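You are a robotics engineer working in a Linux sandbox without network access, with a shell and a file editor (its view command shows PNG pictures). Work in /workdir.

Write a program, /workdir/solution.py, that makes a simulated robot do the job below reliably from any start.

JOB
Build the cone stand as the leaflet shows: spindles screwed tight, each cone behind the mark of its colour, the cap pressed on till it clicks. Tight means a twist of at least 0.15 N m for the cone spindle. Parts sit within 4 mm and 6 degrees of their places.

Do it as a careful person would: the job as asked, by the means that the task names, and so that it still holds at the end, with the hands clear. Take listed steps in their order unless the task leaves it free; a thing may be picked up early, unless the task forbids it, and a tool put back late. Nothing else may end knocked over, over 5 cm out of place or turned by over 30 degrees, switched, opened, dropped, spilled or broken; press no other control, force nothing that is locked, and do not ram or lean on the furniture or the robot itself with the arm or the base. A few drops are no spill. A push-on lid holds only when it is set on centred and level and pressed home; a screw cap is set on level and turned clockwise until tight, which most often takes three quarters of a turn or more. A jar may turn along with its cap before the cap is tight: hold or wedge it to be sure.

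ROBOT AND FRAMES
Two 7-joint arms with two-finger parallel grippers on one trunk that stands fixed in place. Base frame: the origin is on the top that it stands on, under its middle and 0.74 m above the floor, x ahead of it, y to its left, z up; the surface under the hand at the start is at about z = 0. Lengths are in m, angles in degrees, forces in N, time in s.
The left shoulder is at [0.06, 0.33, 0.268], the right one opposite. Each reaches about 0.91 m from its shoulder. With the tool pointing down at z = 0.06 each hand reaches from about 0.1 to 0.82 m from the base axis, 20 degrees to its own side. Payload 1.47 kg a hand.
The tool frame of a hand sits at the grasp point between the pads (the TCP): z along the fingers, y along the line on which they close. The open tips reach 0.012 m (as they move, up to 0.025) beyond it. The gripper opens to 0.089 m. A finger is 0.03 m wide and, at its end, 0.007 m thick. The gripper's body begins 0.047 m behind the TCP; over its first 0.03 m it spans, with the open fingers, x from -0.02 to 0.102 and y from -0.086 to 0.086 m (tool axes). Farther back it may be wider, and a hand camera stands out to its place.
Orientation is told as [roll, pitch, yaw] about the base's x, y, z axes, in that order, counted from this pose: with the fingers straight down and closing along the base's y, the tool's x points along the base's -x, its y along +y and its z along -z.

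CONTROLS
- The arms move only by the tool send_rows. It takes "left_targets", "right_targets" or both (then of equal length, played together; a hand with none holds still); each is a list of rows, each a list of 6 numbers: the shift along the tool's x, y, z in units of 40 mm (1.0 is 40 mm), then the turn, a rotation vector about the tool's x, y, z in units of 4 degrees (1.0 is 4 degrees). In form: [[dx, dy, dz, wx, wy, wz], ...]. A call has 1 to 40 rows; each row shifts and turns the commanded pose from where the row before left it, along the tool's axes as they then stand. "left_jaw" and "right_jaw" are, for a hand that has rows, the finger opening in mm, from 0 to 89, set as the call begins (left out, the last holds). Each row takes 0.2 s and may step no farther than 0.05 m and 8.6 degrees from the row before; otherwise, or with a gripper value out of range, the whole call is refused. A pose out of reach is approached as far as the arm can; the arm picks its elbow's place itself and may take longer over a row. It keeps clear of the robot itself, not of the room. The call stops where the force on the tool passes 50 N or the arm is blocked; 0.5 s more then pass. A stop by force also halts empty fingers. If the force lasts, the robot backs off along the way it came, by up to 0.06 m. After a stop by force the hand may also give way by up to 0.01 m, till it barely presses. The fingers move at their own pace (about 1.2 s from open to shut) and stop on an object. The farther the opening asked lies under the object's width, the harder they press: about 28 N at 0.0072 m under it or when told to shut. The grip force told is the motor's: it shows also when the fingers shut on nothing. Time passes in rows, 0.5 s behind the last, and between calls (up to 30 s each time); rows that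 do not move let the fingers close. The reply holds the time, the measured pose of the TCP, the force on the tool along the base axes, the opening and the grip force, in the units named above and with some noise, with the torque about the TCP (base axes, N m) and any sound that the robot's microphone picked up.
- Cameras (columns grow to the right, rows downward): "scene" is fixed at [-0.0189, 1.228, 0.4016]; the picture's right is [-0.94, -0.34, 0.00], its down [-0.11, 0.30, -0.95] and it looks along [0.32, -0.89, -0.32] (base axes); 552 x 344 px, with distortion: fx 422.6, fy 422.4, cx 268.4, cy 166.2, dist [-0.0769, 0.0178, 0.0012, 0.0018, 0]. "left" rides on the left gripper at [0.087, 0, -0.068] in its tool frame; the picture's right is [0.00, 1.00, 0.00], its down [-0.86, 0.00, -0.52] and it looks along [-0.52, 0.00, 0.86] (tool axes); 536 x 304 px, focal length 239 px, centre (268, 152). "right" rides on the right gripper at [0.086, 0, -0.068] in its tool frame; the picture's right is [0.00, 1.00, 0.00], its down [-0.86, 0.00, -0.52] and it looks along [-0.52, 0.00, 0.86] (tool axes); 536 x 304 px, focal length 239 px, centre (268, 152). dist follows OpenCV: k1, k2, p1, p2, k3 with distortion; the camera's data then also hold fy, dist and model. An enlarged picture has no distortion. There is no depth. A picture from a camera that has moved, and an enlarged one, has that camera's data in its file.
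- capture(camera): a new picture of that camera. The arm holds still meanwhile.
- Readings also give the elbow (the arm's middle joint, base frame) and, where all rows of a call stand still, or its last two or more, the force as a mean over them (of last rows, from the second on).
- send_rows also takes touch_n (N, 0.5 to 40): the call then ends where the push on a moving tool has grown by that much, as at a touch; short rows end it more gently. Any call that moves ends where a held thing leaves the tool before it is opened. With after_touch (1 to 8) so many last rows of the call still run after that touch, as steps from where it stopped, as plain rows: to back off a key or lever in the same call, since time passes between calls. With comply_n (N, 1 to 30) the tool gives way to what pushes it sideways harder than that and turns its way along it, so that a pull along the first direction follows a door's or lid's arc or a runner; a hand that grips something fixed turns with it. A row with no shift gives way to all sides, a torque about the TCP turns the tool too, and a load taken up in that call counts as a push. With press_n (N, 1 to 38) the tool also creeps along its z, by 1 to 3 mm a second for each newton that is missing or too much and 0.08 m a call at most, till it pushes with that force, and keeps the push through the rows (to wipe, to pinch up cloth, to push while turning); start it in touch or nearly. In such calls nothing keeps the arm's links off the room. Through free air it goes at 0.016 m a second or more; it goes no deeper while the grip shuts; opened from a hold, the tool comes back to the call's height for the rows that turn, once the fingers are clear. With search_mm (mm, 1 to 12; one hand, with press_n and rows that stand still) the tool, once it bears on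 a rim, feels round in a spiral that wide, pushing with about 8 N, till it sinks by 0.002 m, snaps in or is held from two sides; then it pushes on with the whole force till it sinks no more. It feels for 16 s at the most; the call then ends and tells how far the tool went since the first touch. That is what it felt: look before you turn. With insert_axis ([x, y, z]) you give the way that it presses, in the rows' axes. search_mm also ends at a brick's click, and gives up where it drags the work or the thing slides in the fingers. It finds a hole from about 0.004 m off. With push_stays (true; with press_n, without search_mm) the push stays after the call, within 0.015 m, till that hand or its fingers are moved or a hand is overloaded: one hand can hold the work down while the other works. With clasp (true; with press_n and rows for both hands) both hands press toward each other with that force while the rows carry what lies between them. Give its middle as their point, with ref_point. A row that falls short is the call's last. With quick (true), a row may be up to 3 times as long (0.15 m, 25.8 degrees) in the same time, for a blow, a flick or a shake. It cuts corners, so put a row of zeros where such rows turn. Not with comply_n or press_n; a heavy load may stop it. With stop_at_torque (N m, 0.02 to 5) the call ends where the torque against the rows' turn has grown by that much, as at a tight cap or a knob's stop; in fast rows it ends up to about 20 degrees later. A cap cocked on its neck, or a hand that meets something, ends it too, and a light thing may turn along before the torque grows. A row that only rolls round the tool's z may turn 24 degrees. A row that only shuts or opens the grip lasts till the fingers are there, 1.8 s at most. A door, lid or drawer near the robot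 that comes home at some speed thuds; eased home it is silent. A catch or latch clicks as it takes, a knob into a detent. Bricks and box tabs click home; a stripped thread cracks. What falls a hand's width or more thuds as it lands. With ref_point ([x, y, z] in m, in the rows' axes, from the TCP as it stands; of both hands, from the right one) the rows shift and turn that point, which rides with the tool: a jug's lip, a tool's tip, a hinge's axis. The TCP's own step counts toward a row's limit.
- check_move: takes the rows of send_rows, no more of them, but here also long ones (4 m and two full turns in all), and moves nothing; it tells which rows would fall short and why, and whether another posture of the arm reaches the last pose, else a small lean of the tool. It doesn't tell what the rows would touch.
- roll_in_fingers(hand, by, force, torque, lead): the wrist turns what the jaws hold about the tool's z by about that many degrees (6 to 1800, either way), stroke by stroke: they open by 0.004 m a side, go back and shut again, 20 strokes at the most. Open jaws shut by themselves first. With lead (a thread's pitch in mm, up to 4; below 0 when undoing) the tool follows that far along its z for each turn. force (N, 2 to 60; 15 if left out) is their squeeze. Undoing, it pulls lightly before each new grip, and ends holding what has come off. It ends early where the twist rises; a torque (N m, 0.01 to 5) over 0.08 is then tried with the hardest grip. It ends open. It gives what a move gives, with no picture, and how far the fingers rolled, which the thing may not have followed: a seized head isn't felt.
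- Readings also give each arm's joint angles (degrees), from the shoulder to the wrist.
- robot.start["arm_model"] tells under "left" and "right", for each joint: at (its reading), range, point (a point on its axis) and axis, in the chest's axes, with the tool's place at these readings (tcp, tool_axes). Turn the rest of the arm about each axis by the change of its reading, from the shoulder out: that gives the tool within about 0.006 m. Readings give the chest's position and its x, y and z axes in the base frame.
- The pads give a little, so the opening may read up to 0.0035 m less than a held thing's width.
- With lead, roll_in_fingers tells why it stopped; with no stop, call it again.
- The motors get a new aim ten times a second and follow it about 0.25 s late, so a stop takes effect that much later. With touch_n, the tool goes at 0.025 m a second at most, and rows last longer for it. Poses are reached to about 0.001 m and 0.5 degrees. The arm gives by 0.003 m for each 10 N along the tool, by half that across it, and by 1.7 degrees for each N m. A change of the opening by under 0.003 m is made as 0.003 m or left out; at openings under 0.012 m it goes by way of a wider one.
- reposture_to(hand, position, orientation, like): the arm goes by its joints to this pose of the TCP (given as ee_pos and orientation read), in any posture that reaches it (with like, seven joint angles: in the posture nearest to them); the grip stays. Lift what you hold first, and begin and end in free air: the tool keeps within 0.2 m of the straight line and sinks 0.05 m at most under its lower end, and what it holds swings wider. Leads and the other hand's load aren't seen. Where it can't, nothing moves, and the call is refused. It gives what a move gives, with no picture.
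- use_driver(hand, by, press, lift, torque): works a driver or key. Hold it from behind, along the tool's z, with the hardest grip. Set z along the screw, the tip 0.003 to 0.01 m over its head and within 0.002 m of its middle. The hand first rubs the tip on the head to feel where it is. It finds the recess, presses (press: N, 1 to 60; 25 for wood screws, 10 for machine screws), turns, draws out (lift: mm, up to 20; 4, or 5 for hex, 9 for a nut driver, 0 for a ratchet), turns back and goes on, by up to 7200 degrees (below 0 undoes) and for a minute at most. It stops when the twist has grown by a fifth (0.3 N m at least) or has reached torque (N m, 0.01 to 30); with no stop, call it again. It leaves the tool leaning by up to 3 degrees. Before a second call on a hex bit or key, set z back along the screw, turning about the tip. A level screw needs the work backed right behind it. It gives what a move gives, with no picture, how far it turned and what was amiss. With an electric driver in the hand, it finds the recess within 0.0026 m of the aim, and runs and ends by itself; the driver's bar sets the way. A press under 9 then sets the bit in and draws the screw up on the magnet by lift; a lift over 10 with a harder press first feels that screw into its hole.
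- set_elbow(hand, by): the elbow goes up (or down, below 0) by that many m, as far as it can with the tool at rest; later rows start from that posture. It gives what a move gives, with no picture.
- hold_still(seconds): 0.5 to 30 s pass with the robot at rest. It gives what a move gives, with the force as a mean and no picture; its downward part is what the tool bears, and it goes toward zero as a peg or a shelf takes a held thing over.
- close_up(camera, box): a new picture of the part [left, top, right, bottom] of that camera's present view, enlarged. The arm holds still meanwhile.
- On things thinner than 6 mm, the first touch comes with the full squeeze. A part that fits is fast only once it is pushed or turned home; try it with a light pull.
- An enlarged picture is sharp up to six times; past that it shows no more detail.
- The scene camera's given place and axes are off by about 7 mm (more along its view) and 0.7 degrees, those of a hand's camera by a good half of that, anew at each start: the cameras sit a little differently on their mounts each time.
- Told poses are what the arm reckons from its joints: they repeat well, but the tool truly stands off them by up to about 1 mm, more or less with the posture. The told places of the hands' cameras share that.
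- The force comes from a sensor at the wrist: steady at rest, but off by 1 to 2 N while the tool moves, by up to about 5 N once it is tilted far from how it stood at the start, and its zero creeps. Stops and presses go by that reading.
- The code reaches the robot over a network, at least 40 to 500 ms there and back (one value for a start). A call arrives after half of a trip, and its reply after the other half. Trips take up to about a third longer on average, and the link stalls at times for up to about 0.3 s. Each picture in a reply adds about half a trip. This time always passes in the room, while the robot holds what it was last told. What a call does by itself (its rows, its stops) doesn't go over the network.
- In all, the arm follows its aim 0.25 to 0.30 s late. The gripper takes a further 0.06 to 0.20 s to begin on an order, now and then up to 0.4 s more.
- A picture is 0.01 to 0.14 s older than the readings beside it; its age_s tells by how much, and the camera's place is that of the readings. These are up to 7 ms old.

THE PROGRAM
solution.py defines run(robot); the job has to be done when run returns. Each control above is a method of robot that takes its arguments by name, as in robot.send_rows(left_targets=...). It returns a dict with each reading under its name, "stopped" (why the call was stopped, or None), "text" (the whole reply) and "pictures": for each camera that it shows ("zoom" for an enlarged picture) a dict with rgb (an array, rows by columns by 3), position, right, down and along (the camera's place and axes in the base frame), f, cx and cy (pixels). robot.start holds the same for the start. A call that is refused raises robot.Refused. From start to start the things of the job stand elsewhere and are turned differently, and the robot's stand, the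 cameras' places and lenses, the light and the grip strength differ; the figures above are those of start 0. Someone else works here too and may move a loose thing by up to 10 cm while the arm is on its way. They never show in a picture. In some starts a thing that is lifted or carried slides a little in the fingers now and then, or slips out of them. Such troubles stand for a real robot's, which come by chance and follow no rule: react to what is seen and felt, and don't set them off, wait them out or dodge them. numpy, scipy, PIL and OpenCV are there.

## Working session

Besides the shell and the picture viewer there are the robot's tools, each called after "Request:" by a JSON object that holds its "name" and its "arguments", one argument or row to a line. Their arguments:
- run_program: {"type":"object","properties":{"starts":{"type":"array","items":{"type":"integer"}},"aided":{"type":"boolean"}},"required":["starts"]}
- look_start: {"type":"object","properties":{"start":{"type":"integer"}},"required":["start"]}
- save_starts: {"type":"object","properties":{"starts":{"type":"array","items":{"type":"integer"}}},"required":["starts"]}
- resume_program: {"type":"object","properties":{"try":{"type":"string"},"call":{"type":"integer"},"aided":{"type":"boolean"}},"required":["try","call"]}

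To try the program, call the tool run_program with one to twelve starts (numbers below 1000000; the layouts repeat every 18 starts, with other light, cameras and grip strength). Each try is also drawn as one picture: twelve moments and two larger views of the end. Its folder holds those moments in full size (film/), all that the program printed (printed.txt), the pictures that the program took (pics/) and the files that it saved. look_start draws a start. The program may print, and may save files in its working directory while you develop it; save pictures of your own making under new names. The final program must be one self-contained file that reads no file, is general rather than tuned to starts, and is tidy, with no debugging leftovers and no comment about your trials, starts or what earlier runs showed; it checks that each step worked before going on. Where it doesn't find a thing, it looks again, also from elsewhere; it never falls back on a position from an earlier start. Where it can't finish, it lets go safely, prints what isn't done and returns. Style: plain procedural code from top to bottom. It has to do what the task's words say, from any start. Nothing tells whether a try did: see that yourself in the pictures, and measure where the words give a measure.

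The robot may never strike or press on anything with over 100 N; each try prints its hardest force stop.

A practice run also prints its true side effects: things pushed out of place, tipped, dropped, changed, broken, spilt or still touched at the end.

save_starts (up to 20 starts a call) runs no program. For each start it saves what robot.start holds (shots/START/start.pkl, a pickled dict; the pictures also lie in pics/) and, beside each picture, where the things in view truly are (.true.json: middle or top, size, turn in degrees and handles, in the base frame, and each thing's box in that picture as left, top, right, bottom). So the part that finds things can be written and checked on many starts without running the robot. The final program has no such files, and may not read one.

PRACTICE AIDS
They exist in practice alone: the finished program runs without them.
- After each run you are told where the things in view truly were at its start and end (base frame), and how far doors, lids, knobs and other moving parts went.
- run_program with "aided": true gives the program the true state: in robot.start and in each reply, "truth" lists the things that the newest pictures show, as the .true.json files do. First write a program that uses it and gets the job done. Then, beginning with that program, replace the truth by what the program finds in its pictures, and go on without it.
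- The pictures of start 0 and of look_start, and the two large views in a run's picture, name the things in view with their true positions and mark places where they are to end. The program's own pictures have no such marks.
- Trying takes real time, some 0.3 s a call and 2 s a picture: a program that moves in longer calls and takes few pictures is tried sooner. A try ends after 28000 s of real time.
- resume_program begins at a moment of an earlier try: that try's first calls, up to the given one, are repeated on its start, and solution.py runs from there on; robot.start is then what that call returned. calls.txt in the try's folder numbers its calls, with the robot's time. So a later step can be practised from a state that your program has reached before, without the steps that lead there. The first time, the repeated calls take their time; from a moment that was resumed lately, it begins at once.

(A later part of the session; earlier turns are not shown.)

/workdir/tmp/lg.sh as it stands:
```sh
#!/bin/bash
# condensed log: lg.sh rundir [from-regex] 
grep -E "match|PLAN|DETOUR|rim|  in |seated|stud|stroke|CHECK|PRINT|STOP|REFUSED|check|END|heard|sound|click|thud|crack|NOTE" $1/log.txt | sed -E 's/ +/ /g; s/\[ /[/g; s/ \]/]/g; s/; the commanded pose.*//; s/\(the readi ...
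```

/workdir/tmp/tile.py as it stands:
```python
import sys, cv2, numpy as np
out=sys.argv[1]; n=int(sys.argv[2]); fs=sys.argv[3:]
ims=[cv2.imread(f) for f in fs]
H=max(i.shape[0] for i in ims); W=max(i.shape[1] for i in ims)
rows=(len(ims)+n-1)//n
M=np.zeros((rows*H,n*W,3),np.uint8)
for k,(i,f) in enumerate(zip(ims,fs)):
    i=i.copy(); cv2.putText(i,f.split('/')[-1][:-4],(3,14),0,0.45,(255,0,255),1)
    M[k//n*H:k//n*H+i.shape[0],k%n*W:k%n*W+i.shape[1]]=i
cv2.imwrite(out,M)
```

```bash
cd /workdir && tail -n +1 runs/017_start8/log.txt | grep -v "match" | sed -n '25,75p' | cut -c1-420
```

```text
#34 t74 repost r {like: [38, -45, 0, 153, 0, 72, 70]} p[ 258.7 -172.5  232.3] F[-0.2, 0.2, 0.0] M[-0.04, -0.03, 0.0] g88.7 q[ 37 -45   1 153   0  72  70]  
#35 t75 send_r r {targets: 1} p[ 258.6 -172.4  232.3] F[-0.3, 0.1, 0.0] M[-0.02, -0.04, 0.0] g88.7   
#37 t77 repost r {like: [55, -50, 0, 169, 0, 61, 57]} p[ 190.5 -148.1  153.9] F[0.0, 0.2, 0.3] M[-0.04, 0.0, 0.0] g88.7 q[ 53 -50   1 168   1  61  56]  
#38 t78 send_r r {targets: 1} p[ 190.5 -148.1  153.7] F[0.1, 0.1, 0.1] M[-0.02, 0.01, 0.0] g88.7   
#40 t80 repost r {like: [48, -43, 0, 167, 0, 55, 0]} p[ 223.3 -150.   141.5] F[-0.1, 0.0, 0.1] M[-0.02, -0.02, 0.0] g88.7 q[ 47 -42   1 167   1  55   0]  
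#41 t81 send_r r {targets: 1} p[ 223.3 -150.1  141.7] F[-0.1, 0.0, 0.2] M[0.0, -0.01, 0.0] g88.7   
#44 t84 repost r {like: [41, -50, 1, 169, 0, 61, -57]} p[ 228.  -183.6  153.8] F[0.0, 0.4, 0.1] M[-0.07, 0.0, 0.0] g88.7 q[ 41 -50   0 169   0  61 -57]  
#45 t85 send_r r {targets: 1} p[ 227.7 -183.3  153.6] F[-0.1, 0.2, 0.1] M[-0.04, -0.01, 0.0] g88.7   
CHECKPOINT 46 surveyed real 144
PLAN pick cap right tilt -30 cost 3.4 at [ 107.7 -256.7    0. ] lean 0 [ 65. -29.  -0. 165.  -2.  74.  -3.]
#47 t100 repost r {like: [65, -29, 0, 165, -2, 74, -3]} p[ 126.  -208.   103.4] F[-0.7, 1.1, 0.2] M[-0.13, -0.09, 0.07] g88.7 q[ 64 -29   2 166  -2  74  -4]  
#48 t101 send_r r {targets: 1} p[ 126.1 -208.1  103.4] F[-0.8, 1.1, 0.2] M[-0.13, -0.1, 0.07] g88.7   
#49 t102 send_r r {targets: 1, jaw: 41.0} p[ 126.1 -208.1  103.4] F[-0.9, 1.1, 0.1] M[-0.13, -0.1, 0.08] g41.2   
#53 t106 send_r r {targets: 9, touch_n: 5} p[ 118.8 -229.5   68. ] F[-0.7, 1.4, 0.3] M[-0.16, -0.09, 0.07] g41.2   
#55 t110 send_r r {targets: 15, touch_n: 5} p[ 111.1 -249.8   29.2] F[-0.7, 1.1, 0.6] M[-0.1, -0.09, 0.07] g41.2   
#57 t112 send_r r {targets: 1, jaw: 0.0} p[ 111.2 -249.6   29.4] F[-0.8, 1.2, 0.8] M[-0.12, -0.11, 0.08] g24.8   
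#58 t114 send_r r {targets: 8, touch_n: 15} p[ 111.3 -249.8   38.3] F[-0.8, 1.0, 0.5] M[-0.09, -0.11, 0.06] g24.8   right hand out of reach, approached as far as the arm can: row 3 (row 3: the arm would meet the robot's body; short by 0.005 m and 0.0 degrees)
DETOUR to [140.3  90.6   0. ] lean 0 cost 3.9 [ 78.  30.   1. 103.  -1.  77.   0.]
#59 check right hand would fall short: row 1, 2, 3, 4, 5 (row 1: the arm would meet the robot's body; short by 0.03 m and 0.0 degrees; another posture of the arm reaches the last pose)
#60 t119 send_r r {targets: 8, touch_n: 10} p[ 123.2 -216.9   99.3] F[-1.0, 1.1, 0.3] M[-0.12, -0.13, 0.08] g24.8   
#61 reposture_to {'like': [78, 30, 1, 103, -1, 77, 0]} REFUSED the robot refused: it found no way there; nothing moved
#62 reposture_to {'like': [78, 27, 1, 102, -1, 80, 0]} REFUSED the robot refused: it found no way there; nothing moved
#63 t120 send_r r {targets: 1} p[ 122.3 -217.4  119. ] F[-1.1, 1.2, 0.2] M[-0.14, -0.14, 0.09] g24.8   
#64 reposture_to {'like': [78, 25, 2, 101, -1, 84, 0]} REFUSED the robot refused: it found no way there; nothing moved
#65 t121 send_r r {targets: 1} p[ 123.3 -217.1  144.3] F[-0.5, 1.3, 0.4] M[-0.12, -0.08, 0.07] g24.8   
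#66 reposture_to {'like': [78, 24, 2, 99, -1, 87, 0]} REFUSED the robot refused: it found no way there; nothing moved
#67 t122 send_r r {targets: 1} p[ 123.1 -217.2  169.2] F[-1.0, 1.4, 0.6] M[-0.12, -0.15, 0.09] g24.8   
#68 reposture_to {'like': [78, 22, 2, 97, -1, 91, 0]} REFUSED the robot refused: it found no way there; nothing moved
#69 t124 send_r r {targets: 1} p[ 123.  -217.6  194. ] F[-0.9, 1.4, 0.2] M[-0.15, -0.12, 0.08] g24.8   
#70 reposture_to {'like': [78, 21, 2, 95, -1, 94, 0]} REFUSED the robot refused: it found no way there; nothing moved
#71 t125 send_r r {targets: 1} p[ 123.2 -217.2  219.3] F[-0.9, 1.1, 0.1] M[-0.13, -0.11, 0.07] g24.8   
#72 reposture_to {'like': [77, 20, 2, 92, -1, 98, 0]} REFUSED the robot refused: it found no way there; nothing moved
#73 t126 send_r r {targets: 1} p[ 122.9 -216.7  244.8] F[-0.9, 1.0, 0.4] M[-0.1, -0.12, 0.08] g24.8   
#74 reposture_to {'like': [77, 19, 3, 89, -1, 102, 0]} REFUSED the robot refused: it found no way there; nothing moved
#75 t127 send_r r {targets: 1} p[ 123.2 -217.   268.9] F[-0.9, 0.9, 0.2] M[-0.1, -0.12, 0.08] g24.8   
#76 reposture_to {'like': [77, 19, 3, 85, -1, 106, 0]} REFUSED the robot refused: it found no way there; nothing moved
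#77 t128 send_r r {targets: 1} p[ 122.9 -216.8  294.5] F[-0.9, 1.1, 0.5] M[-0.11, -0.12, 0.08] g24.8   
#78 reposture_to {'like': [77, 19, 3, 81, -1, 110, 0]} REFUSED the robot refused: it found no way there; nothing moved
#79 t129 send_r r {targets: 1} p[ 123.1 -216.7  318.9] F[-1.0, 1.1, 0.1] M[-0.13, -0.13, 0.09] g24.8   
#80 reposture_to {'like': [77, 19, 3, 76, -1, 114, 0]} REFUSED the robot refused: it found no way there; nothing moved
#81 t130 send_r r {targets: 1} p[ 122.4 -216.4  343.3] F[-1.0, 1.2, 0.2] M[-0.14, -0.13, 0.09] g24.8   
#82 t133 repost r {like: [77, 21, 3, 70, -1, 119, 0]} p[142.3 101.2 344.2] F[-0.8, 1.0, 0.2] M[-0.11, -0.1, 0.06] g24.8 q[ 76  21   5  70  -2 119   1]  
#83 t134 send_r r {targets: 7} p[142.1 100.6 323.6] F[-1.1, 0.8, -0.1] M[-0.11, -0.14, 0.08] g24.8   right hand out of reach, approached as far as the arm can: row 1 (row 1: the arm would meet the other arm; short by 0.018 m and 0.0 degrees)
PRINT Trouble: the right hand did not get where it should (out of reach).
DETOUR to [140.3  90.6   0. ] lean 0 cost 0.5 [ 78.  30.   1. 103.  -1.  77.   0.]
#84 reposture_to {'like': [78, 30, 1, 103, -1, 77, 0]} REFUSED the robot refused: it found no way there; nothing moved
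#85 reposture_to {'like': [78, 27, 1, 102, -1, 80, 0]} REFUSED the robot refused: it found no way there; nothing moved
#86 reposture_to {'like': [78, 25, 2, 101, -1, 84, 0]} REFUSED the robot refused: it found no way there; nothing moved
#87 reposture_to {'like': [78, 24, 2, 99, -1, 87, 0]} REFUSED the robot refused: it found no way there; nothing moved
#88 reposture_to {'like': [78, 22, 2, 97, -1, 91, 0]} REFUSED the robot refused: it found no way there; nothing moved
#89 reposture_to {'like': [78, 21, 2, 95, -1, 94, 0]} REFUSED the robot refused: it found no way there; nothing moved
```

```bash
cd /workdir && W=170 tmp/lg.sh runs/017_start10 | head -220
```

```text
 match o0 v8 base sup 0.97 n 230 share 1.00 d [1.3 -0.2 5.4] [-0.1 0.3 -0.1] at [266.9 -153.6 5.4]
 match o1 v9 base sup 0.86 n 155 share 1.00 d [-5.7 -1.8 0.4] [-0.1 -0. 0.1] at [260.8 -156.6 0.4]
 match o2 v10 base sup 0.92 n 153 share 1.00 d [0.4 -0.5 0.4] [0.1 0.1 -0.] at [265.1 -159.4 0.4]
 match o3 v11 base sup 0.98 n 157 share 0.89 d [-0.3 -0.1 -0.2] [0. 0.1 0.] at [264.5 -159.3 -0.2]
 match o4 v12 base sup 0.96 n 224 share 1.00 d [-0. -0.1 -0.1] [-0. 0. -0.] at [264.7 -159.2 -0.1]
 match o5 v13 base sup 0.95 n 162 share 0.89 d [-0. -0.3 -0.2] [-0.1 -0. 0.] at [264.8 -159.4 -0.2]
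CHECKPOINT 43 surveyed real 132
PLAN pick dish right tilt 0 cost 0.0 at [219.1 199.1 0.] lean 0 [72. 23. 2. 106. -1. 51. 0.]
 match o6 v15 dish sup 1.00 n 110 share 1.00 d [-0.3 -0.4 0.] [0. 0. 0.] at [218.8 198.8 0.]
 match o7 v16 dish sup 1.00 n 98 share 0.89 d [0.1 0.3 0.] [0. 0. 0.] at [219. 199. 0.]
 match o8 v17 dish sup 1.00 n 92 share 0.84 d [-0.3 -0.1 0.] [0. 0. 0.] at [218.7 198.9 0.]
 match o9 v18 dish sup 0.98 n 90 share 0.82 d [0.1 -0.1 0.1] [-0. -0. -0.] at [204.2 -99.3 86.9]
 match o10 v19 base sup 0.80 n 130 share 0.54 d [-0.2 -0.1 0.] [0. 0. 0.1] at [264.6 -159.1 0.]
 rim [-0.5 -0.1] sunk 5.8 [0.3 0.4 0.3]
#68 t124 send_r r {targets: 15, touch_n: 4} p[204.3 -98.8 48.1] F[-0.6, 0.2, 0.9] M[-0.03, -0.07, 0.02] g24.8 STOP stopped in row 15 (right hand): the force on the tool c
 seated dish [204.2 -98.9 18.2] lean 0.1
 match o11 v20 dish sup 0.97 n 99 share 0.90 d [-0.2 0.2 0.7] [0.1 -0.1 0.] at [204.4 -98.7 18.7]
CHECKPOINT 71 done dish real 212
PLAN pick dish right tilt 0 cost 0.5 at [89.6 84.3 0.] lean 0 [128. -0. -42. 138. -0. 43. 21.]
 match o12 v22 dish sup 1.00 n 110 share 1.00 d [0. -0.7 0.] [0. 0. -0.] at [89.6 83.6 0.]
 match o13 v23 dish sup 1.00 n 98 share 0.89 d [0. 0.2 0.] [0. 0. -0.] at [89.6 83.8 0.]
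 match o14 v24 dish sup 1.00 n 94 share 0.85 d [0. 0.2 0.] [0. 0. -0.] at [89.6 84. 0.]
 match o15 v25 dish sup 0.94 n 90 share 0.82 d [0.1 -0. -0.2] [-0. -0. -0.] at [324.5 -218.6 88.2]
 match o16 v26 base sup 0.56 n 157 share 0.67 d [0.9 0.1 0.] [0. 0. -0.4] at [265.3 -159.7 0.]
 rim [-0.1 0.2] sunk 5.4 [0.1 0.6 0.]
#96 t166 send_r r {targets: 16, touch_n: 4} p[324.5 -219.9 48.2] F[-0.1, 0.1, 1.2] M[-0.05, 0.0, 0.01] g24.0 STOP stopped in row 16 (right hand): the force on the tool ch
 seated dish [325.1 -219.7 17.9] lean 0.1
 match o17 v27 dish sup 1.00 n 99 share 0.90 d [-0.3 0.2 0.3] [0.1 0.1 0.] at [325. -219.7 18.3]
CHECKPOINT 99 done dish real 284
PLAN pick spindle right tilt -65 cost 2.7 at [432.6 -226.5 13.3] lean 94 [-119. 33. 103. 154. -5. 35. -87.]
 match o18 v29 spindle sup 1.00 n 112 share 1.00 d [0.7 0.3 0.] [-0. -0. -0.1] at [433.4 -226.2 13.3]
 match o19 v30 spindle sup 1.00 n 112 share 1.00 d [-0.5 -1.2 0.] [0. 0. -0.] at [432.9 -227.4 13.3]
 match o20 v31 spindle sup 1.00 n 110 share 0.96 d [0.1 0.6 -0.] [0. 0. -0.] at [433. -226.8 13.3]
#115 reposture_to {'like': [81, 10, -4, 91, -24, 140, -27]} REFUSED the robot refused: it found no way there; nothing moved
#117 reposture_to {'like': [77, 10, 1, 87, -26, 144, -29]} REFUSED the robot refused: it found no way there; nothing moved
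 match o21 v32 spindle sup 0.97 n 68 share 0.63 d [0.1 -0.2 0.] [0. 0.4 -0.] at [205.4 -99.3 86.3]
 match o22 v33 base sup 0.65 n 227 share 0.74 d [0.7 -0.9 0.] [0. 0. 0.2] at [265.2 -160.8 0.]
#126 t215 send_r r {targets: 12, touch_n: 3} p[204.4 -80.5 98.9] F[0.4, 0.2, 1.8] M[0.14, 0.06, -0.04] g20.4 STOP stopped in row 6 (right hand): the force on the tool cha
 rim [0.8 -0.1] sunk -2.3 [0.4 0.2 1.8]
#128 t219 send_r r {targets: 12, touch_n: 3} p[203.1 -79.5 94.4] F[0.6, 0.7, 1.6] M[0.19, 0.06, -0.06] g20.4 STOP stopped in row 10 (right hand): the force on the tool ch
 rim [-0.7 1.2] sunk 2.3 [0.6 0.7 1.6]
#129 t220 send_r r {targets: 5, touch_n: 3} p[203.1 -79.5 94.4] F[0.7, 0.5, 1.6] M[0.2, 0.06, -0.07] g20.4 STOP stopped in row 4 (right hand): the force on the tool chang
NOTE pull 40.7 [0.8 1.9 1.1]
NOTE pull 41.7 [0.4 0.7 0.7]
NOTE pull 42.6 [0.5 0.9 1.]
NOTE pull 43.4 [0.3 0.2 0.6]
NOTE pull 44.5 [0.4 0.2 1.1]
#135 t226 send_r r {targets: 10, touch_n: 3} p[203.2 -80.3 98.] F[0.4, 0.4, 1.0] M[0.16, 0.05, -0.04] g20.4 STOP stopped in row 4 (right hand): the force on the tool chan
 seated spindle [204.5 -100.1 43.2] lean 0.4
 match o23 v34 spindle sup 1.00 n 111 share 1.00 d [-0.4 -0.2 7.7] [0.2 0. -0.] at [204.7 -100.4 39.7]
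CHECKPOINT 138 before tighten real 391
 match o24 v35 base sup 0.95 n 198 share 0.86 d [-1.7 0.8 0.] [0. 0. 0.2] at [264.5 -159. 0.]
 stroke -110
 stroke 110
#193 t348 send_r r {targets: 17, stop_at_torque: 0.1} p[204.1 -99.3 118.4] F[-1.1, 0.0, 0.2] M[-0.13, 0.1, -0.05] g18.4 STOP stopped in row 17 (right hand): the torque gr
NOTE on 162.7 0.11 [([0.204, -0.1, 0.079], 69.0, 0), ([0.495, -0.251, 0.01], -41.0, 94)]
NOTE on 159.6 0.15 [([0.204, -0.1, 0.079], 66.0, 0), ([0.495, -0.251, 0.01], -41.0, 94)]
NOTE on 156.9 0.18 [([0.204, -0.1, 0.079], 63.0, 0), ([0.495, -0.251, 0.01], -41.0, 94)]
NOTE on 153.9 0.24 [([0.204, -0.1, 0.079], 61.0, 0), ([0.495, -0.251, 0.01], -41.0, 94)]
NOTE on 150.9 0.25 [([0.204, -0.099, 0.079], 59.0, 0), ([0.495, -0.251, 0.01], -41.0, 94)]
NOTE on 148.0 0.3 [([0.204, -0.1, 0.079], 57.0, 0), ([0.495, -0.251, 0.01], -41.0, 94)]
NOTE on 145.0 0.29 [([0.204, -0.1, 0.079], 56.0, 0), ([0.495, -0.251, 0.01], -41.0, 94)]
NOTE on 141.6 0.19 [([0.204, -0.1, 0.079], 56.0, 0), ([0.495, -0.251, 0.01], -41.0, 94)]
NOTE on 138.8 0.2 [([0.204, -0.1, 0.079], 56.0, 0), ([0.495, -0.251, 0.01], -41.0, 94)]
NOTE on 135.9 0.24 [([0.204, -0.1, 0.079], 56.0, 0), ([0.495, -0.251, 0.01], -41.0, 94)]
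NOTE on 132.9 0.22 [([0.204, -0.1, 0.079], 55.0, 0), ([0.495, -0.251, 0.01], -41.0, 94)]
NOTE on 129.9 0.3 [([0.204, -0.1, 0.079], 55.0, 0), ([0.495, -0.251, 0.01], -41.0, 94)]
NOTE on 127.0 0.29 [([0.204, -0.1, 0.079], 55.0, 0), ([0.495, -0.251, 0.01], -41.0, 94)]
NOTE on 124.0 0.23 [([0.204, -0.1, 0.079], 55.0, 0), ([0.495, -0.251, 0.01], -41.0, 94)]
NOTE off 125.8 -0.31 [([0.204, -0.1, 0.079], 55.0, 0), ([0.495, -0.251, 0.01], -41.0, 94)]
NOTE off 129.0 -0.24 [([0.204, -0.1, 0.079], 55.0, 0), ([0.495, -0.251, 0.01], -41.0, 94)]
NOTE off 132.0 -0.16 [([0.204, -0.1, 0.079], 55.0, 0), ([0.495, -0.251, 0.01], -41.0, 94)]
NOTE off 134.9 -0.18 [([0.204, -0.1, 0.079], 55.0, 0), ([0.495, -0.251, 0.01], -41.0, 94)]
NOTE off 138.0 -0.2 [([0.204, -0.1, 0.079], 55.0, 0), ([0.495, -0.251, 0.01], -41.0, 94)]
NOTE off 140.7 -0.24 [([0.204, -0.1, 0.079], 56.0, 0), ([0.495, -0.251, 0.01], -41.0, 94)]
NOTE off 143.9 -0.26 [([0.204, -0.1, 0.079], 56.0, 0), ([0.495, -0.251, 0.01], -41.0, 94)]
NOTE off 147.1 -0.19 [([0.204, -0.1, 0.079], 58.0, 0), ([0.495, -0.251, 0.01], -41.0, 94)]
NOTE off 150.1 -0.15 [([0.204, -0.099, 0.079], 61.0, 0), ([0.495, -0.251, 0.01], -41.0, 94)]
NOTE off 153.4 -0.09 [([0.204, -0.099, 0.079], 64.0, 0), ([0.495, -0.251, 0.01], -41.0, 94)]
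NOTE off 156.2 -0.09 [([0.204, -0.099, 0.079], 67.0, 0), ([0.495, -0.251, 0.01], -41.0, 94)]
NOTE off 159.2 -0.05 [([0.204, -0.1, 0.079], 70.0, 0), ([0.495, -0.251, 0.01], -41.0, 94)]
NOTE off 162.1 -0.04 [([0.204, -0.1, 0.08], 73.0, 0), ([0.495, -0.251, 0.01], -41.0, 94)]
NOTE off 165.1 -0.02 [([0.204, -0.1, 0.08], 76.0, 0), ([0.495, -0.251, 0.01], -41.0, 94)]
NOTE twist 0.28 rest 0.01
PRINT spindle tight at 0.28 N m
CHECKPOINT 271 done spindle real 758
PLAN pick spindle right tilt 75 cost 3.7 at [458.4 -219.6 13.3] lean 94 [-2. 19. 2. 111. 13. 64. 34.]
 match o25 v65 spindle sup 1.00 n 104 share 1.00 d [0.3 -0.1 0.] [-0. 0. 0.1] at [458.7 -219.8 13.3]
 match o26 v66 spindle sup 1.00 n 101 share 1.00 d [-0.2 0.2 -0.] [-0. -0. -0.] at [458.4 -219.6 13.3]
 match o27 v67 spindle sup 0.93 n 100 share 1.00 d [0.4 -0.4 -0.] [0. 0. 0.1] at [458.8 -220. 13.3]
DETOUR to [437. -300. 13.3] lean 94 cost 5.7 [-19. 6. 6. 139. 24. 45. 50.]
 match o28 v68 spindle sup 1.00 n 45 share 0.47 d [-0.1 -0. -0.1] [0. 0.3 0.] at [436.7 -300.4 53.6]
#291 t436 send_r r {targets: 12, touch_n: 2} p[448. -368.6 29.9] F[0.0, -0.2, 1.1] M[-0.02, 0.01, 0.02] g19.2 STOP stopped in row 11 (right hand): the force on the tool c
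 seated spindle [437.4 -300.6 13.3] lean 93.8
 match o29 v69 spindle sup 1.00 n 104 share 1.00 d [-1.9 0. -0.] [0. -0. 0.6] at [435.1 -300.6 13.3]
PLAN pick spindle right tilt -65 cost 2.5 at [435.1 -300.6 13.3] lean 94 [-91. 24. 72. 131. 4. 55. -120.]
 match o30 v71 spindle sup 1.00 n 112 share 1.00 d [-0.2 -0.2 0.] [0. 0. 0.1] at [434.8 -300.8 13.3]
 match o31 v72 spindle sup 1.00 n 112 share 1.00 d [0.3 -0.4 0.] [0. -0. -0.1] at [435.2 -301.2 13.3]
 match o32 v73 spindle sup 1.00 n 108 share 0.96 d [0.1 -0.4 0.] [0. 0. -0.1] at [435.4 -301.6 13.3]
#310 reposture_to {'like': [1, 20, -1, 115, 24, 107, 18]} REFUSED the robot refused: it found no way there; nothing moved
#312 reposture_to {'like': [0, 18, 0, 114, 24, 110, 20]} REFUSED the robot refused: it found no way there; nothing moved
#314 reposture_to {'like': [-1, 15, 1, 112, 24, 113, 21]} REFUSED the robot refused: it found no way there; nothing moved
#316 reposture_to {'like': [-1, 14, 1, 111, 24, 117, 22]} REFUSED the robot refused: it found no way there; nothing moved
#318 reposture_to {'like': [-2, 12, 1, 109, 25, 120, 24]} REFUSED the robot refused: it found no way there; nothing moved
#320 reposture_to {'like': [-1, 11, 0, 106, 26, 123, 26]} REFUSED the robot refused: it found no way there; nothing moved
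#322 reposture_to {'like': [0, 9, -2, 104, 27, 127, 27]} REFUSED the robot refused: it found no way there; nothing moved
#324 reposture_to {'like': [3, 9, -5, 101, 28, 131, 29]} REFUSED the robot refused: it found no way there; nothing moved
#326 reposture_to {'like': [-4, 8, 3, 97, 29, 134, 32]} REFUSED the robot refused: it found no way there; nothing moved
#328 reposture_to {'like': [2, 8, -4, 94, 31, 137, 33]} REFUSED the robot refused: it found no way there; nothing moved
#330 reposture_to {'like': [-2, 8, -1, 90, 33, 141, 36]} REFUSED the robot refused: it found no way there; nothing moved
#332 reposture_to {'like': [-3, 9, 0, 85, 35, 144, 39]} REFUSED the robot refused: it found no way there; nothing moved
#334 reposture_to {'like': [0, 10, -4, 80, 38, 148, 42]} REFUSED the robot refused: it found no way there; nothing moved
#336 reposture_to {'like': [-3, 11, -1, 75, 42, 151, 46]} REFUSED the robot refused: it found no way there; nothing moved
#338 reposture_to {'like': [-7, 13, 3, 69, 46, 154, 53]} REFUSED the robot refused: it found no way there; nothing moved
#340 reposture_to {'like': [-6, 15, 0, 63, 52, 158, 58]} REFUSED the robot refused: it found no way there; nothing moved
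#341 reposture_to {'like': [2, 23, -2, 115, 24, 104, 16]} REFUSED the robot refused: it found no way there; nothing moved
#342 reposture_to {'like': [1, 23, -1, 115, 23, 103, 16]} REFUSED the robot refused: it found no way there; nothing moved
PRINT Trouble: no clear way for the right hand.
 match o33 v74 spindle sup 1.00 n 67 share 0.61 d [0.2 -0.1 0.1] [-0. 0.4 0.1] at [434.5 -301. 528.8]
#344 reposture_to {'like': [-2, 18, 2, 114, 24, 110, 20]} REFUSED the robot refused: it found no way there; nothing moved
#345 reposture_to {'like': [-3, 16, 2, 112, 24, 113, 21]} REFUSED the robot refused: it found no way there; nothing moved
#346 reposture_to {'like': [-4, 14, 3, 111, 24, 116, 22]} REFUSED the robot refused: it found no way there; nothing moved
#347 reposture_to {'like': [-4, 12, 3, 109, 25, 119, 24]} REFUSED the robot refused: it found no way there; nothing moved
#348 reposture_to {'like': [-4, 11, 3, 107, 26, 123, 26]} REFUSED the robot refused: it found no way there; nothing moved
#349 reposture_to {'like': [-3, 10, 1, 104, 27, 126, 27]} REFUSED the robot refused: it found no way there; nothing moved
#350 reposture_to {'like': [0, 9, -2, 101, 28, 130, 29]} REFUSED the robot refused: it found no way there; nothing moved
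#351 reposture_to {'like': [4, 9, -6, 98, 29, 134, 30]} REFUSED the robot refused: it found no way there; nothing moved
#352 reposture_to {'like': [-2, 8, 0, 94, 31, 137, 33]} REFUSED the robot refused: it found no way there; nothing moved
#353 reposture_to {'like': [-6, 8, 4, 90, 32, 140, 36]} REFUSED the robot refused: it found no way there; nothing moved
#354 reposture_to {'like': [-7, 9, 4, 86, 35, 143, 39]} REFUSED the robot refused: it found no way there; nothing moved
#355 reposture_to {'like': [-4, 10, 1, 81, 37, 147, 42]} REFUSED the robot refused: it found no way there; nothing moved
#356 reposture_to {'like': [-7, 11, 3, 76, 41, 150, 46]} REFUSED the robot refused: it found no way there; nothing moved
#357 reposture_to {'like': [-5, 13, 0, 70, 45, 154, 51]} REFUSED the robot refused: it found no way there; nothing moved
#358 reposture_to {'like': [-4, 15, -2, 64, 52, 158, 57]} REFUSED the robot refused: it found no way there; nothing moved
 match o34 v75 spindle sup 0.96 n 70 share 0.64 d [1.8 0.1 0.4] [0.1 0.3 -0.2] at [325.3 -219. 85.4]
 match o35 v76 base sup 0.68 n 191 share 0.70 d [-1.5 -0.1 0.] [0. 0. -0.] at [263.3 -158. 0.]
#366 t494 send_r r {targets: 12, touch_n: 3} p[342.1 -226.3 99.8] F[-0.4, -1.1, 1.7] M[-0.03, -0.13, -0.14] g20.4 STOP stopped in row 6 (right hand): the force on the too
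 rim [0.5 0.1] sunk -2.5 [-0.4 -1.1 1.7]
#368 t496 send_r r {targets: 12, touch_n: 3} p[340.6 -226.1 99.9] F[0.0, -0.8, 0.8] M[0.01, -0.03, -0.1] g20.4 STOP stopped in row 5 (right hand): the force on the tool c
 rim [-1. -0.2] sunk -2.5 [0. -0.8 0.8]
#370 t499 send_r r {targets: 12, touch_n: 3} p[341. -225.5 99.7] F[0.0, -0.9, 1.3] M[-0.01, -0.07, -0.1] g20.4 STOP stopped in row 5 (right hand): the force on the tool c
 rim [-0.5 0.9] sunk -2.3 [0. -0.9 1.3]
#372 t502 send_r r {targets: 12, touch_n: 3} p[341.2 -227.4 100.] F[-0.4, -0.8, 1.3] M[-0.02, -0.08, -0.1] g20.4 STOP stopped in row 6 (right hand): the force on the tool
 rim [-0.3 -1.1] sunk -2.6 [-0.4 -0.8 1.3]
#374 t505 send_r r {targets: 12, touch_n: 3} p[342.9 -226.7 99.8] F[-0.2, -0.9, 1.1] M[-0.02, -0.05, -0.09] g20.4 STOP stopped in row 5 (right hand): the force on the too
 rim [1.4 -0.3] sunk -2.4 [-0.2 -0.9 1.1]
#376 t508 send_r r {targets: 12, touch_n: 3} p[341.9 -227.2 100.1] F[-0.5, -0.6, 1.6] M[-0.05, -0.13, -0.07] g20.4 STOP stopped in row 5 (right hand): the force on the to
 rim [0.8 -1.3] sunk -2.5 [-0.5 -0.6 1.6]
#378 t511 send_r r {targets: 12, touch_n: 3} p[340.1 -225.6 99.8] F[-0.3, -0.8, 0.8] M[0.0, -0.03, -0.08] g20.4 STOP stopped in row 6 (right hand): the force on the tool 
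 rim [-1.5 0.8] sunk -2.5 [-0.3 -0.8 0.8]
#380 t514 send_r r {targets: 12, touch_n: 3} p[342.3 -225.4 99.9] F[-0.2, -0.9, 1.5] M[-0.04, -0.1, -0.09] g20.4 STOP stopped in row 6 (right hand): the force on the tool
 rim [0.7 1.] sunk -2.6 [-0.2 -0.9 1.5]
#382 t517 send_r r {targets: 12, touch_n: 3} p[341.1 -225.4 99.9] F[-0.5, -1.2, 1.2] M[0.02, -0.07, -0.16] g20.4 STOP stopped in row 5 (right hand): the force on the tool
 rim [-0.5 0.5] sunk -2.5 [-0.5 -1.2 1.2]
#384 t520 send_r r {targets: 12, touch_n: 3} p[341.4 -227.4 99.7] F[-0.3, -1.2, 1.4] M[-0.01, -0.09, -0.13] g20.4 STOP stopped in row 6 (right hand): the force on the too
 rim [-0.1 -1.1] sunk -2.3 [-0.3 -1.2 1.4]
#386 t524 send_r r {targets: 12, touch_n: 3} p[343.5 -227.5 95.4] F[-0.6, -1.5, 0.9] M[-0.05, -0.1, -0.13] g20.4 STOP stopped in row 9 (right hand): the force on the tool
 rim [1.9 -1.2] sunk 2.0 [-0.6 -1.5 0.9]
#388 t527 send_r r {targets: 9, touch_n: 3} p[343.1 -226.8 95.7] F[-0.1, -2.2, 0.5] M[-0.06, -0.04, -0.08] g20.4 STOP stopped in row 8 (right hand): the force on the tool
 rim [1.7 -0.5] sunk 1.7 [-0.1 -2.2 0.5]
#390 t530 send_r r {targets: 9, touch_n: 3} p[339.7 -225.4 96.8] F[0.9, -1.3, -1.1] M[-0.01, -0.15, -0.13] g20.4 STOP stopped in row 5 (right hand): the force on the tool
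 rim [-1.8 0.7] sunk 0.6 [0.9 -1.3 -1.1]
#392 t534 send_r r {targets: 9, touch_n: 3} p[341.9 -226. 96.1] F[-0.5, -1.5, 0.9] M[-0.03, -0.1, -0.14] g20.4 STOP stopped in row 7 (right hand): the force on the tool c
 rim [0.1 0.4] sunk 1.2 [-0.5 -1.5 0.9]
#394 t537 send_r r {targets: 9, touch_n: 3} p[342.4 -225.7 96.1] F[-1.1, -1.3, 1.1] M[-0.06, -0.08, -0.08] g20.4 STOP stopped in row 6 (right hand): the force on the tool
 rim [0.8 0.4] sunk 1.3 [-1.1 -1.3 1.1]
#396 t540 send_r r {targets: 9, touch_n: 3} p[341.9 -225.2 96.4] F[-0.5, -3.9, 1.3] M[-0.17, -0.06, -0.05] g20.4 STOP stopped in row 6 (right hand): the force on the tool
 rim [0.8 0.4] sunk 1.2 [-0.5 -3.9 1.3]
#398 t542 send_r r {targets: 9, touch_n: 3} p[340.8 -224.9 96.6] F[-0.4, -3.8, 1.5] M[-0.17, -0.02, -0.01] g20.4 STOP stopped in row 5 (right hand): the force on the tool
 rim [-0.8 1.5] sunk 0.7 [-0.4 -3.8 1.5]
#400 t545 send_r r {targets: 9, touch_n: 3} p[339.2 -225.5 97.1] F[0.9, -1.2, -1.2] M[0.05, -0.05, -0.14] g20.4 STOP stopped in row 5 (right hand): the force on the tool 
 rim [-2.1 1.2] sunk 0.3 [0.9 -1.2 -1.2]
#402 t548 send_r r {targets: 9, touch_n: 3} p[339.2 -225.3 97.3] F[-0.1, -0.8, 1.0] M[0.07, -0.04, -0.18] g20.4 STOP stopped in row 5 (right hand): the force on the tool 
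 rim [-2.4 0.9] sunk 0.1 [-0.1 -0.8 1.]
#404 t551 send_r r {targets: 9, touch_n: 3} p[339.2 -226.1 97.3] F[0.7, -0.3, -0.5] M[0.06, -0.06, -0.14] g20.4 STOP stopped in row 6 (right hand): the force on the tool 
 rim [-2.4 0.4] sunk 0.0 [0.7 -0.3 -0.5]
#406 t554 send_r r {targets: 9, touch_n: 3} p[343.5 -226.7 96.4] F[-0.4, -1.3, 1.5] M[-0.03, -0.06, -0.1] g20.4 STOP stopped in row 7 (right hand): the force on the tool 
 rim [1.9 -0.6] sunk 1.0 [-0.4 -1.3 1.5]
#408 t558 send_r r {targets: 9, touch_n: 3} p[343.1 -226.1 96.7] F[-0.4, -2.1, 0.6] M[-0.06, -0.05, -0.09] g20.4 STOP stopped in row 6 (right hand): the force on the tool
 rim [1.5 -0.1] sunk 0.7 [-0.4 -2.1 0.6]
#410 t560 send_r r {targets: 9, touch_n: 3} p[340.6 -226.3 97.1] F[-0.3, -1.3, 1.1] M[0.01, -0.1, -0.17] g20.4 STOP stopped in row 6 (right hand): the force on the tool c
 rim [-0.8 0.3] sunk 0.3 [-0.3 -1.3 1.1]
#412 t563 send_r r {targets: 9, touch_n: 3} p[340.1 -226.2 97.4] F[0.1, -0.8, 1.3] M[0.0, -0.11, -0.14] g20.4 STOP stopped in row 5 (right hand): the force on the tool ch
 rim [-1.2 -0.1] sunk 0.1 [0.1 -0.8 1.3]
#414 t566 send_r r {targets: 9, touch_n: 3} p[339.8 -226.9 97.4] F[0.5, -0.3, 1.1] M[0.03, -0.06, -0.11] g20.4 STOP stopped in row 6 (right hand): the force on the tool c
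 rim [-1.8 -0.2] sunk -0.1 [0.5 -0.3 1.1]
#416 t569 send_r r {targets: 10, touch_n: 3} p[339.4 -227. 97.8] F[0.4, 1.9, 0.7] M[0.14, -0.07, -0.15] g20.4 STOP stopped in row 7 (right hand): the force on the tool ch
 rim [-2.1 -0.9] sunk -0.4 [0.4 1.9 0.7]
#418 t573 send_r r {targets: 10, touch_n: 3} p[343.1 -227.3 96.8] F[-0.8, -1.6, 1.3] M[-0.02, -0.07, -0.15] g20.4 STOP stopped in row 7 (right hand): the force on the too
 rim [1.4 -1.4] sunk 0.6 [-0.8 -1.6 1.3]
#420 t576 send_r r {targets: 9, touch_n: 3} p[343.3 -226.2 97.1] F[-0.7, -3.6, 1.4] M[-0.13, -0.07, -0.08] g20.4 STOP stopped in row 6 (right hand): the force on the tool
 rim [1.6 -0.7] sunk 0.3 [-0.7 -3.6 1.4]
#422 t578 send_r r {targets: 9, touch_n: 3} p[343.4 -226.1 98.3] F[-0.7, -4.4, 1.2] M[-0.13, -0.04, -0.1] g20.4 STOP stopped in row 4 (right hand): the force on the tool 
 rim [2.1 0.4] sunk -0.9 [-0.7 -4.4 1.2]
#424 t581 send_r r {targets: 10, touch_n: 3} p[343.2 -225.7 98.5] F[-0.5, -1.6, 0.8] M[-0.04, -0.1, -0.13] g20.4 STOP stopped in row 5 (right hand): the force on the tool
 rim [2.1 0.4] sunk -1.0 [-0.5 -1.6 0.8]
#426 t584 send_r r {targets: 10, touch_n: 3} p[342.3 -225.2 98.6] F[0.6, -1.9, 0.6] M[-0.01, -0.03, -0.11] g20.4 STOP stopped in row 5 (right hand): the force on the tool
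 rim [0.8 0.6] sunk -1.1 [0.6 -1.9 0.6]
#428 t587 send_r r {targets: 11, touch_n: 3} p[341.5 -225.1 98.7] F[0.2, -3.9, 0.8] M[-0.17, -0.1, -0.06] g20.4 STOP stopped in row 5 (right hand): the force on the tool 
 rim [0. 1.1] sunk -1.3 [0.2 -3.9 0.8]
#430 t590 send_r r {targets: 11, touch_n: 3} p[339.5 -225.9 99.2] F[1.0, -0.3, 1.2] M[0.02, -0.08, -0.11] g20.4 STOP stopped in row 6 (right hand): the force on the tool 
 rim [-2. 0.8] sunk -1.9 [1. -0.3 1.2]
#432 t593 send_r r {targets: 11, touch_n: 3} p[340.4 -226.4 98.9] F[0.0, 2.1, 0.9] M[0.14, -0.08, -0.14] g20.0 STOP stopped in row 5 (right hand): the force on the tool c
 rim [-1.5 0.2] sunk -1.7 [0. 2.1 0.9]
#434 t596 send_r r {targets: 11, touch_n: 3} p[340. -227.3 100.4] F[-0.4, 1.6, 0.3] M[0.08, -0.11, -0.12] g20.0 STOP stopped in row 5 (right hand): the force on the tool 
 rim [-1.4 -0.9] sunk -3.0 [-0.4 1.6 0.3]
#436 t599 send_r r {targets: 13, touch_n: 3} p[341.2 -227.7 99.2] F[-0.1, -0.3, 1.4] M[0.01, -0.06, -0.11] g20.0 STOP stopped in row 7 (right hand): the force on the tool
 rim [-0.6 -1.7] sunk -1.9 [-0.1 -0.3 1.4]
#438 t602 send_r r {targets: 11, touch_n: 3} p[341.8 -227.3 98.9] F[-0.7, -1.5, 1.0] M[0.01, -0.01, -0.15] g20.0 STOP stopped in row 6 (right hand): the force on the tool
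 rim [0.5 -1.3] sunk -1.4 [-0.7 -1.5 1.]
#440 t604 send_r r {targets: 11, touch_n: 3} p[340.7 -225.3 99.6] F[-0.4, -3.3, 1.1] M[-0.15, 0.0, -0.03] g20.0 STOP stopped in row 5 (right hand): the force on the tool 
 rim [-0.8 0.8] sunk -2.2 [-0.4 -3.3 1.1]
#442 t607 send_r r {targets: 12, touch_n: 3} p[340.2 -224.6 100.2] F[-0.5, -4.4, 0.7] M[-0.18, -0.1, -0.08] g20.0 STOP stopped in row 5 (right hand): the force on the too
 rim [-1.2 1.2] sunk -2.7 [-0.5 -4.4 0.7]
#444 t610 send_r r {targets: 12, touch_n: 3} p[340.8 -225.1 99.6] F[-0.1, -1.2, 1.1] M[-0.02, -0.01, -0.09] g20.0 STOP stopped in row 6 (right hand): the force on the too
 rim [-1.1 1.7] sunk -2.4 [-0.1 -1.2 1.1]
PRINT Trouble: the spindle does not go into its place.
 match o36 v77 spindle sup 0.31 n 68 share 0.63 d [0.4 0.2 0.1] [-0. 0.2 0.1] at [323.6 -217.3 86.3]
 match o37 v77 spindle sup 0.89 n 71 share 0.67 d [3.1 -0.2 1.2] [-0.7 7.4 1.3] at [328.8 -220.7 83.3]
 match o38 v77 spindle sup 0.89 n 70 share 0.66 d [3.1 -0.2 1.] [-0.8 7.8 1.4] at [329.2 -221. 83.4]
```

```bash
cd /workdir && cat tmp/ov.sh && tmp/ov.sh runs/017_start10 2 16 21 22 24 34 35
```

```text
#!/bin/bash
d=$1; n=$2; shift; shift; python3 /workdir/tmp/tile.py /workdir/tmp/a.png $n $(for k in "$@"; do printf "$d/o%03d.jpg " $k; done)
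```

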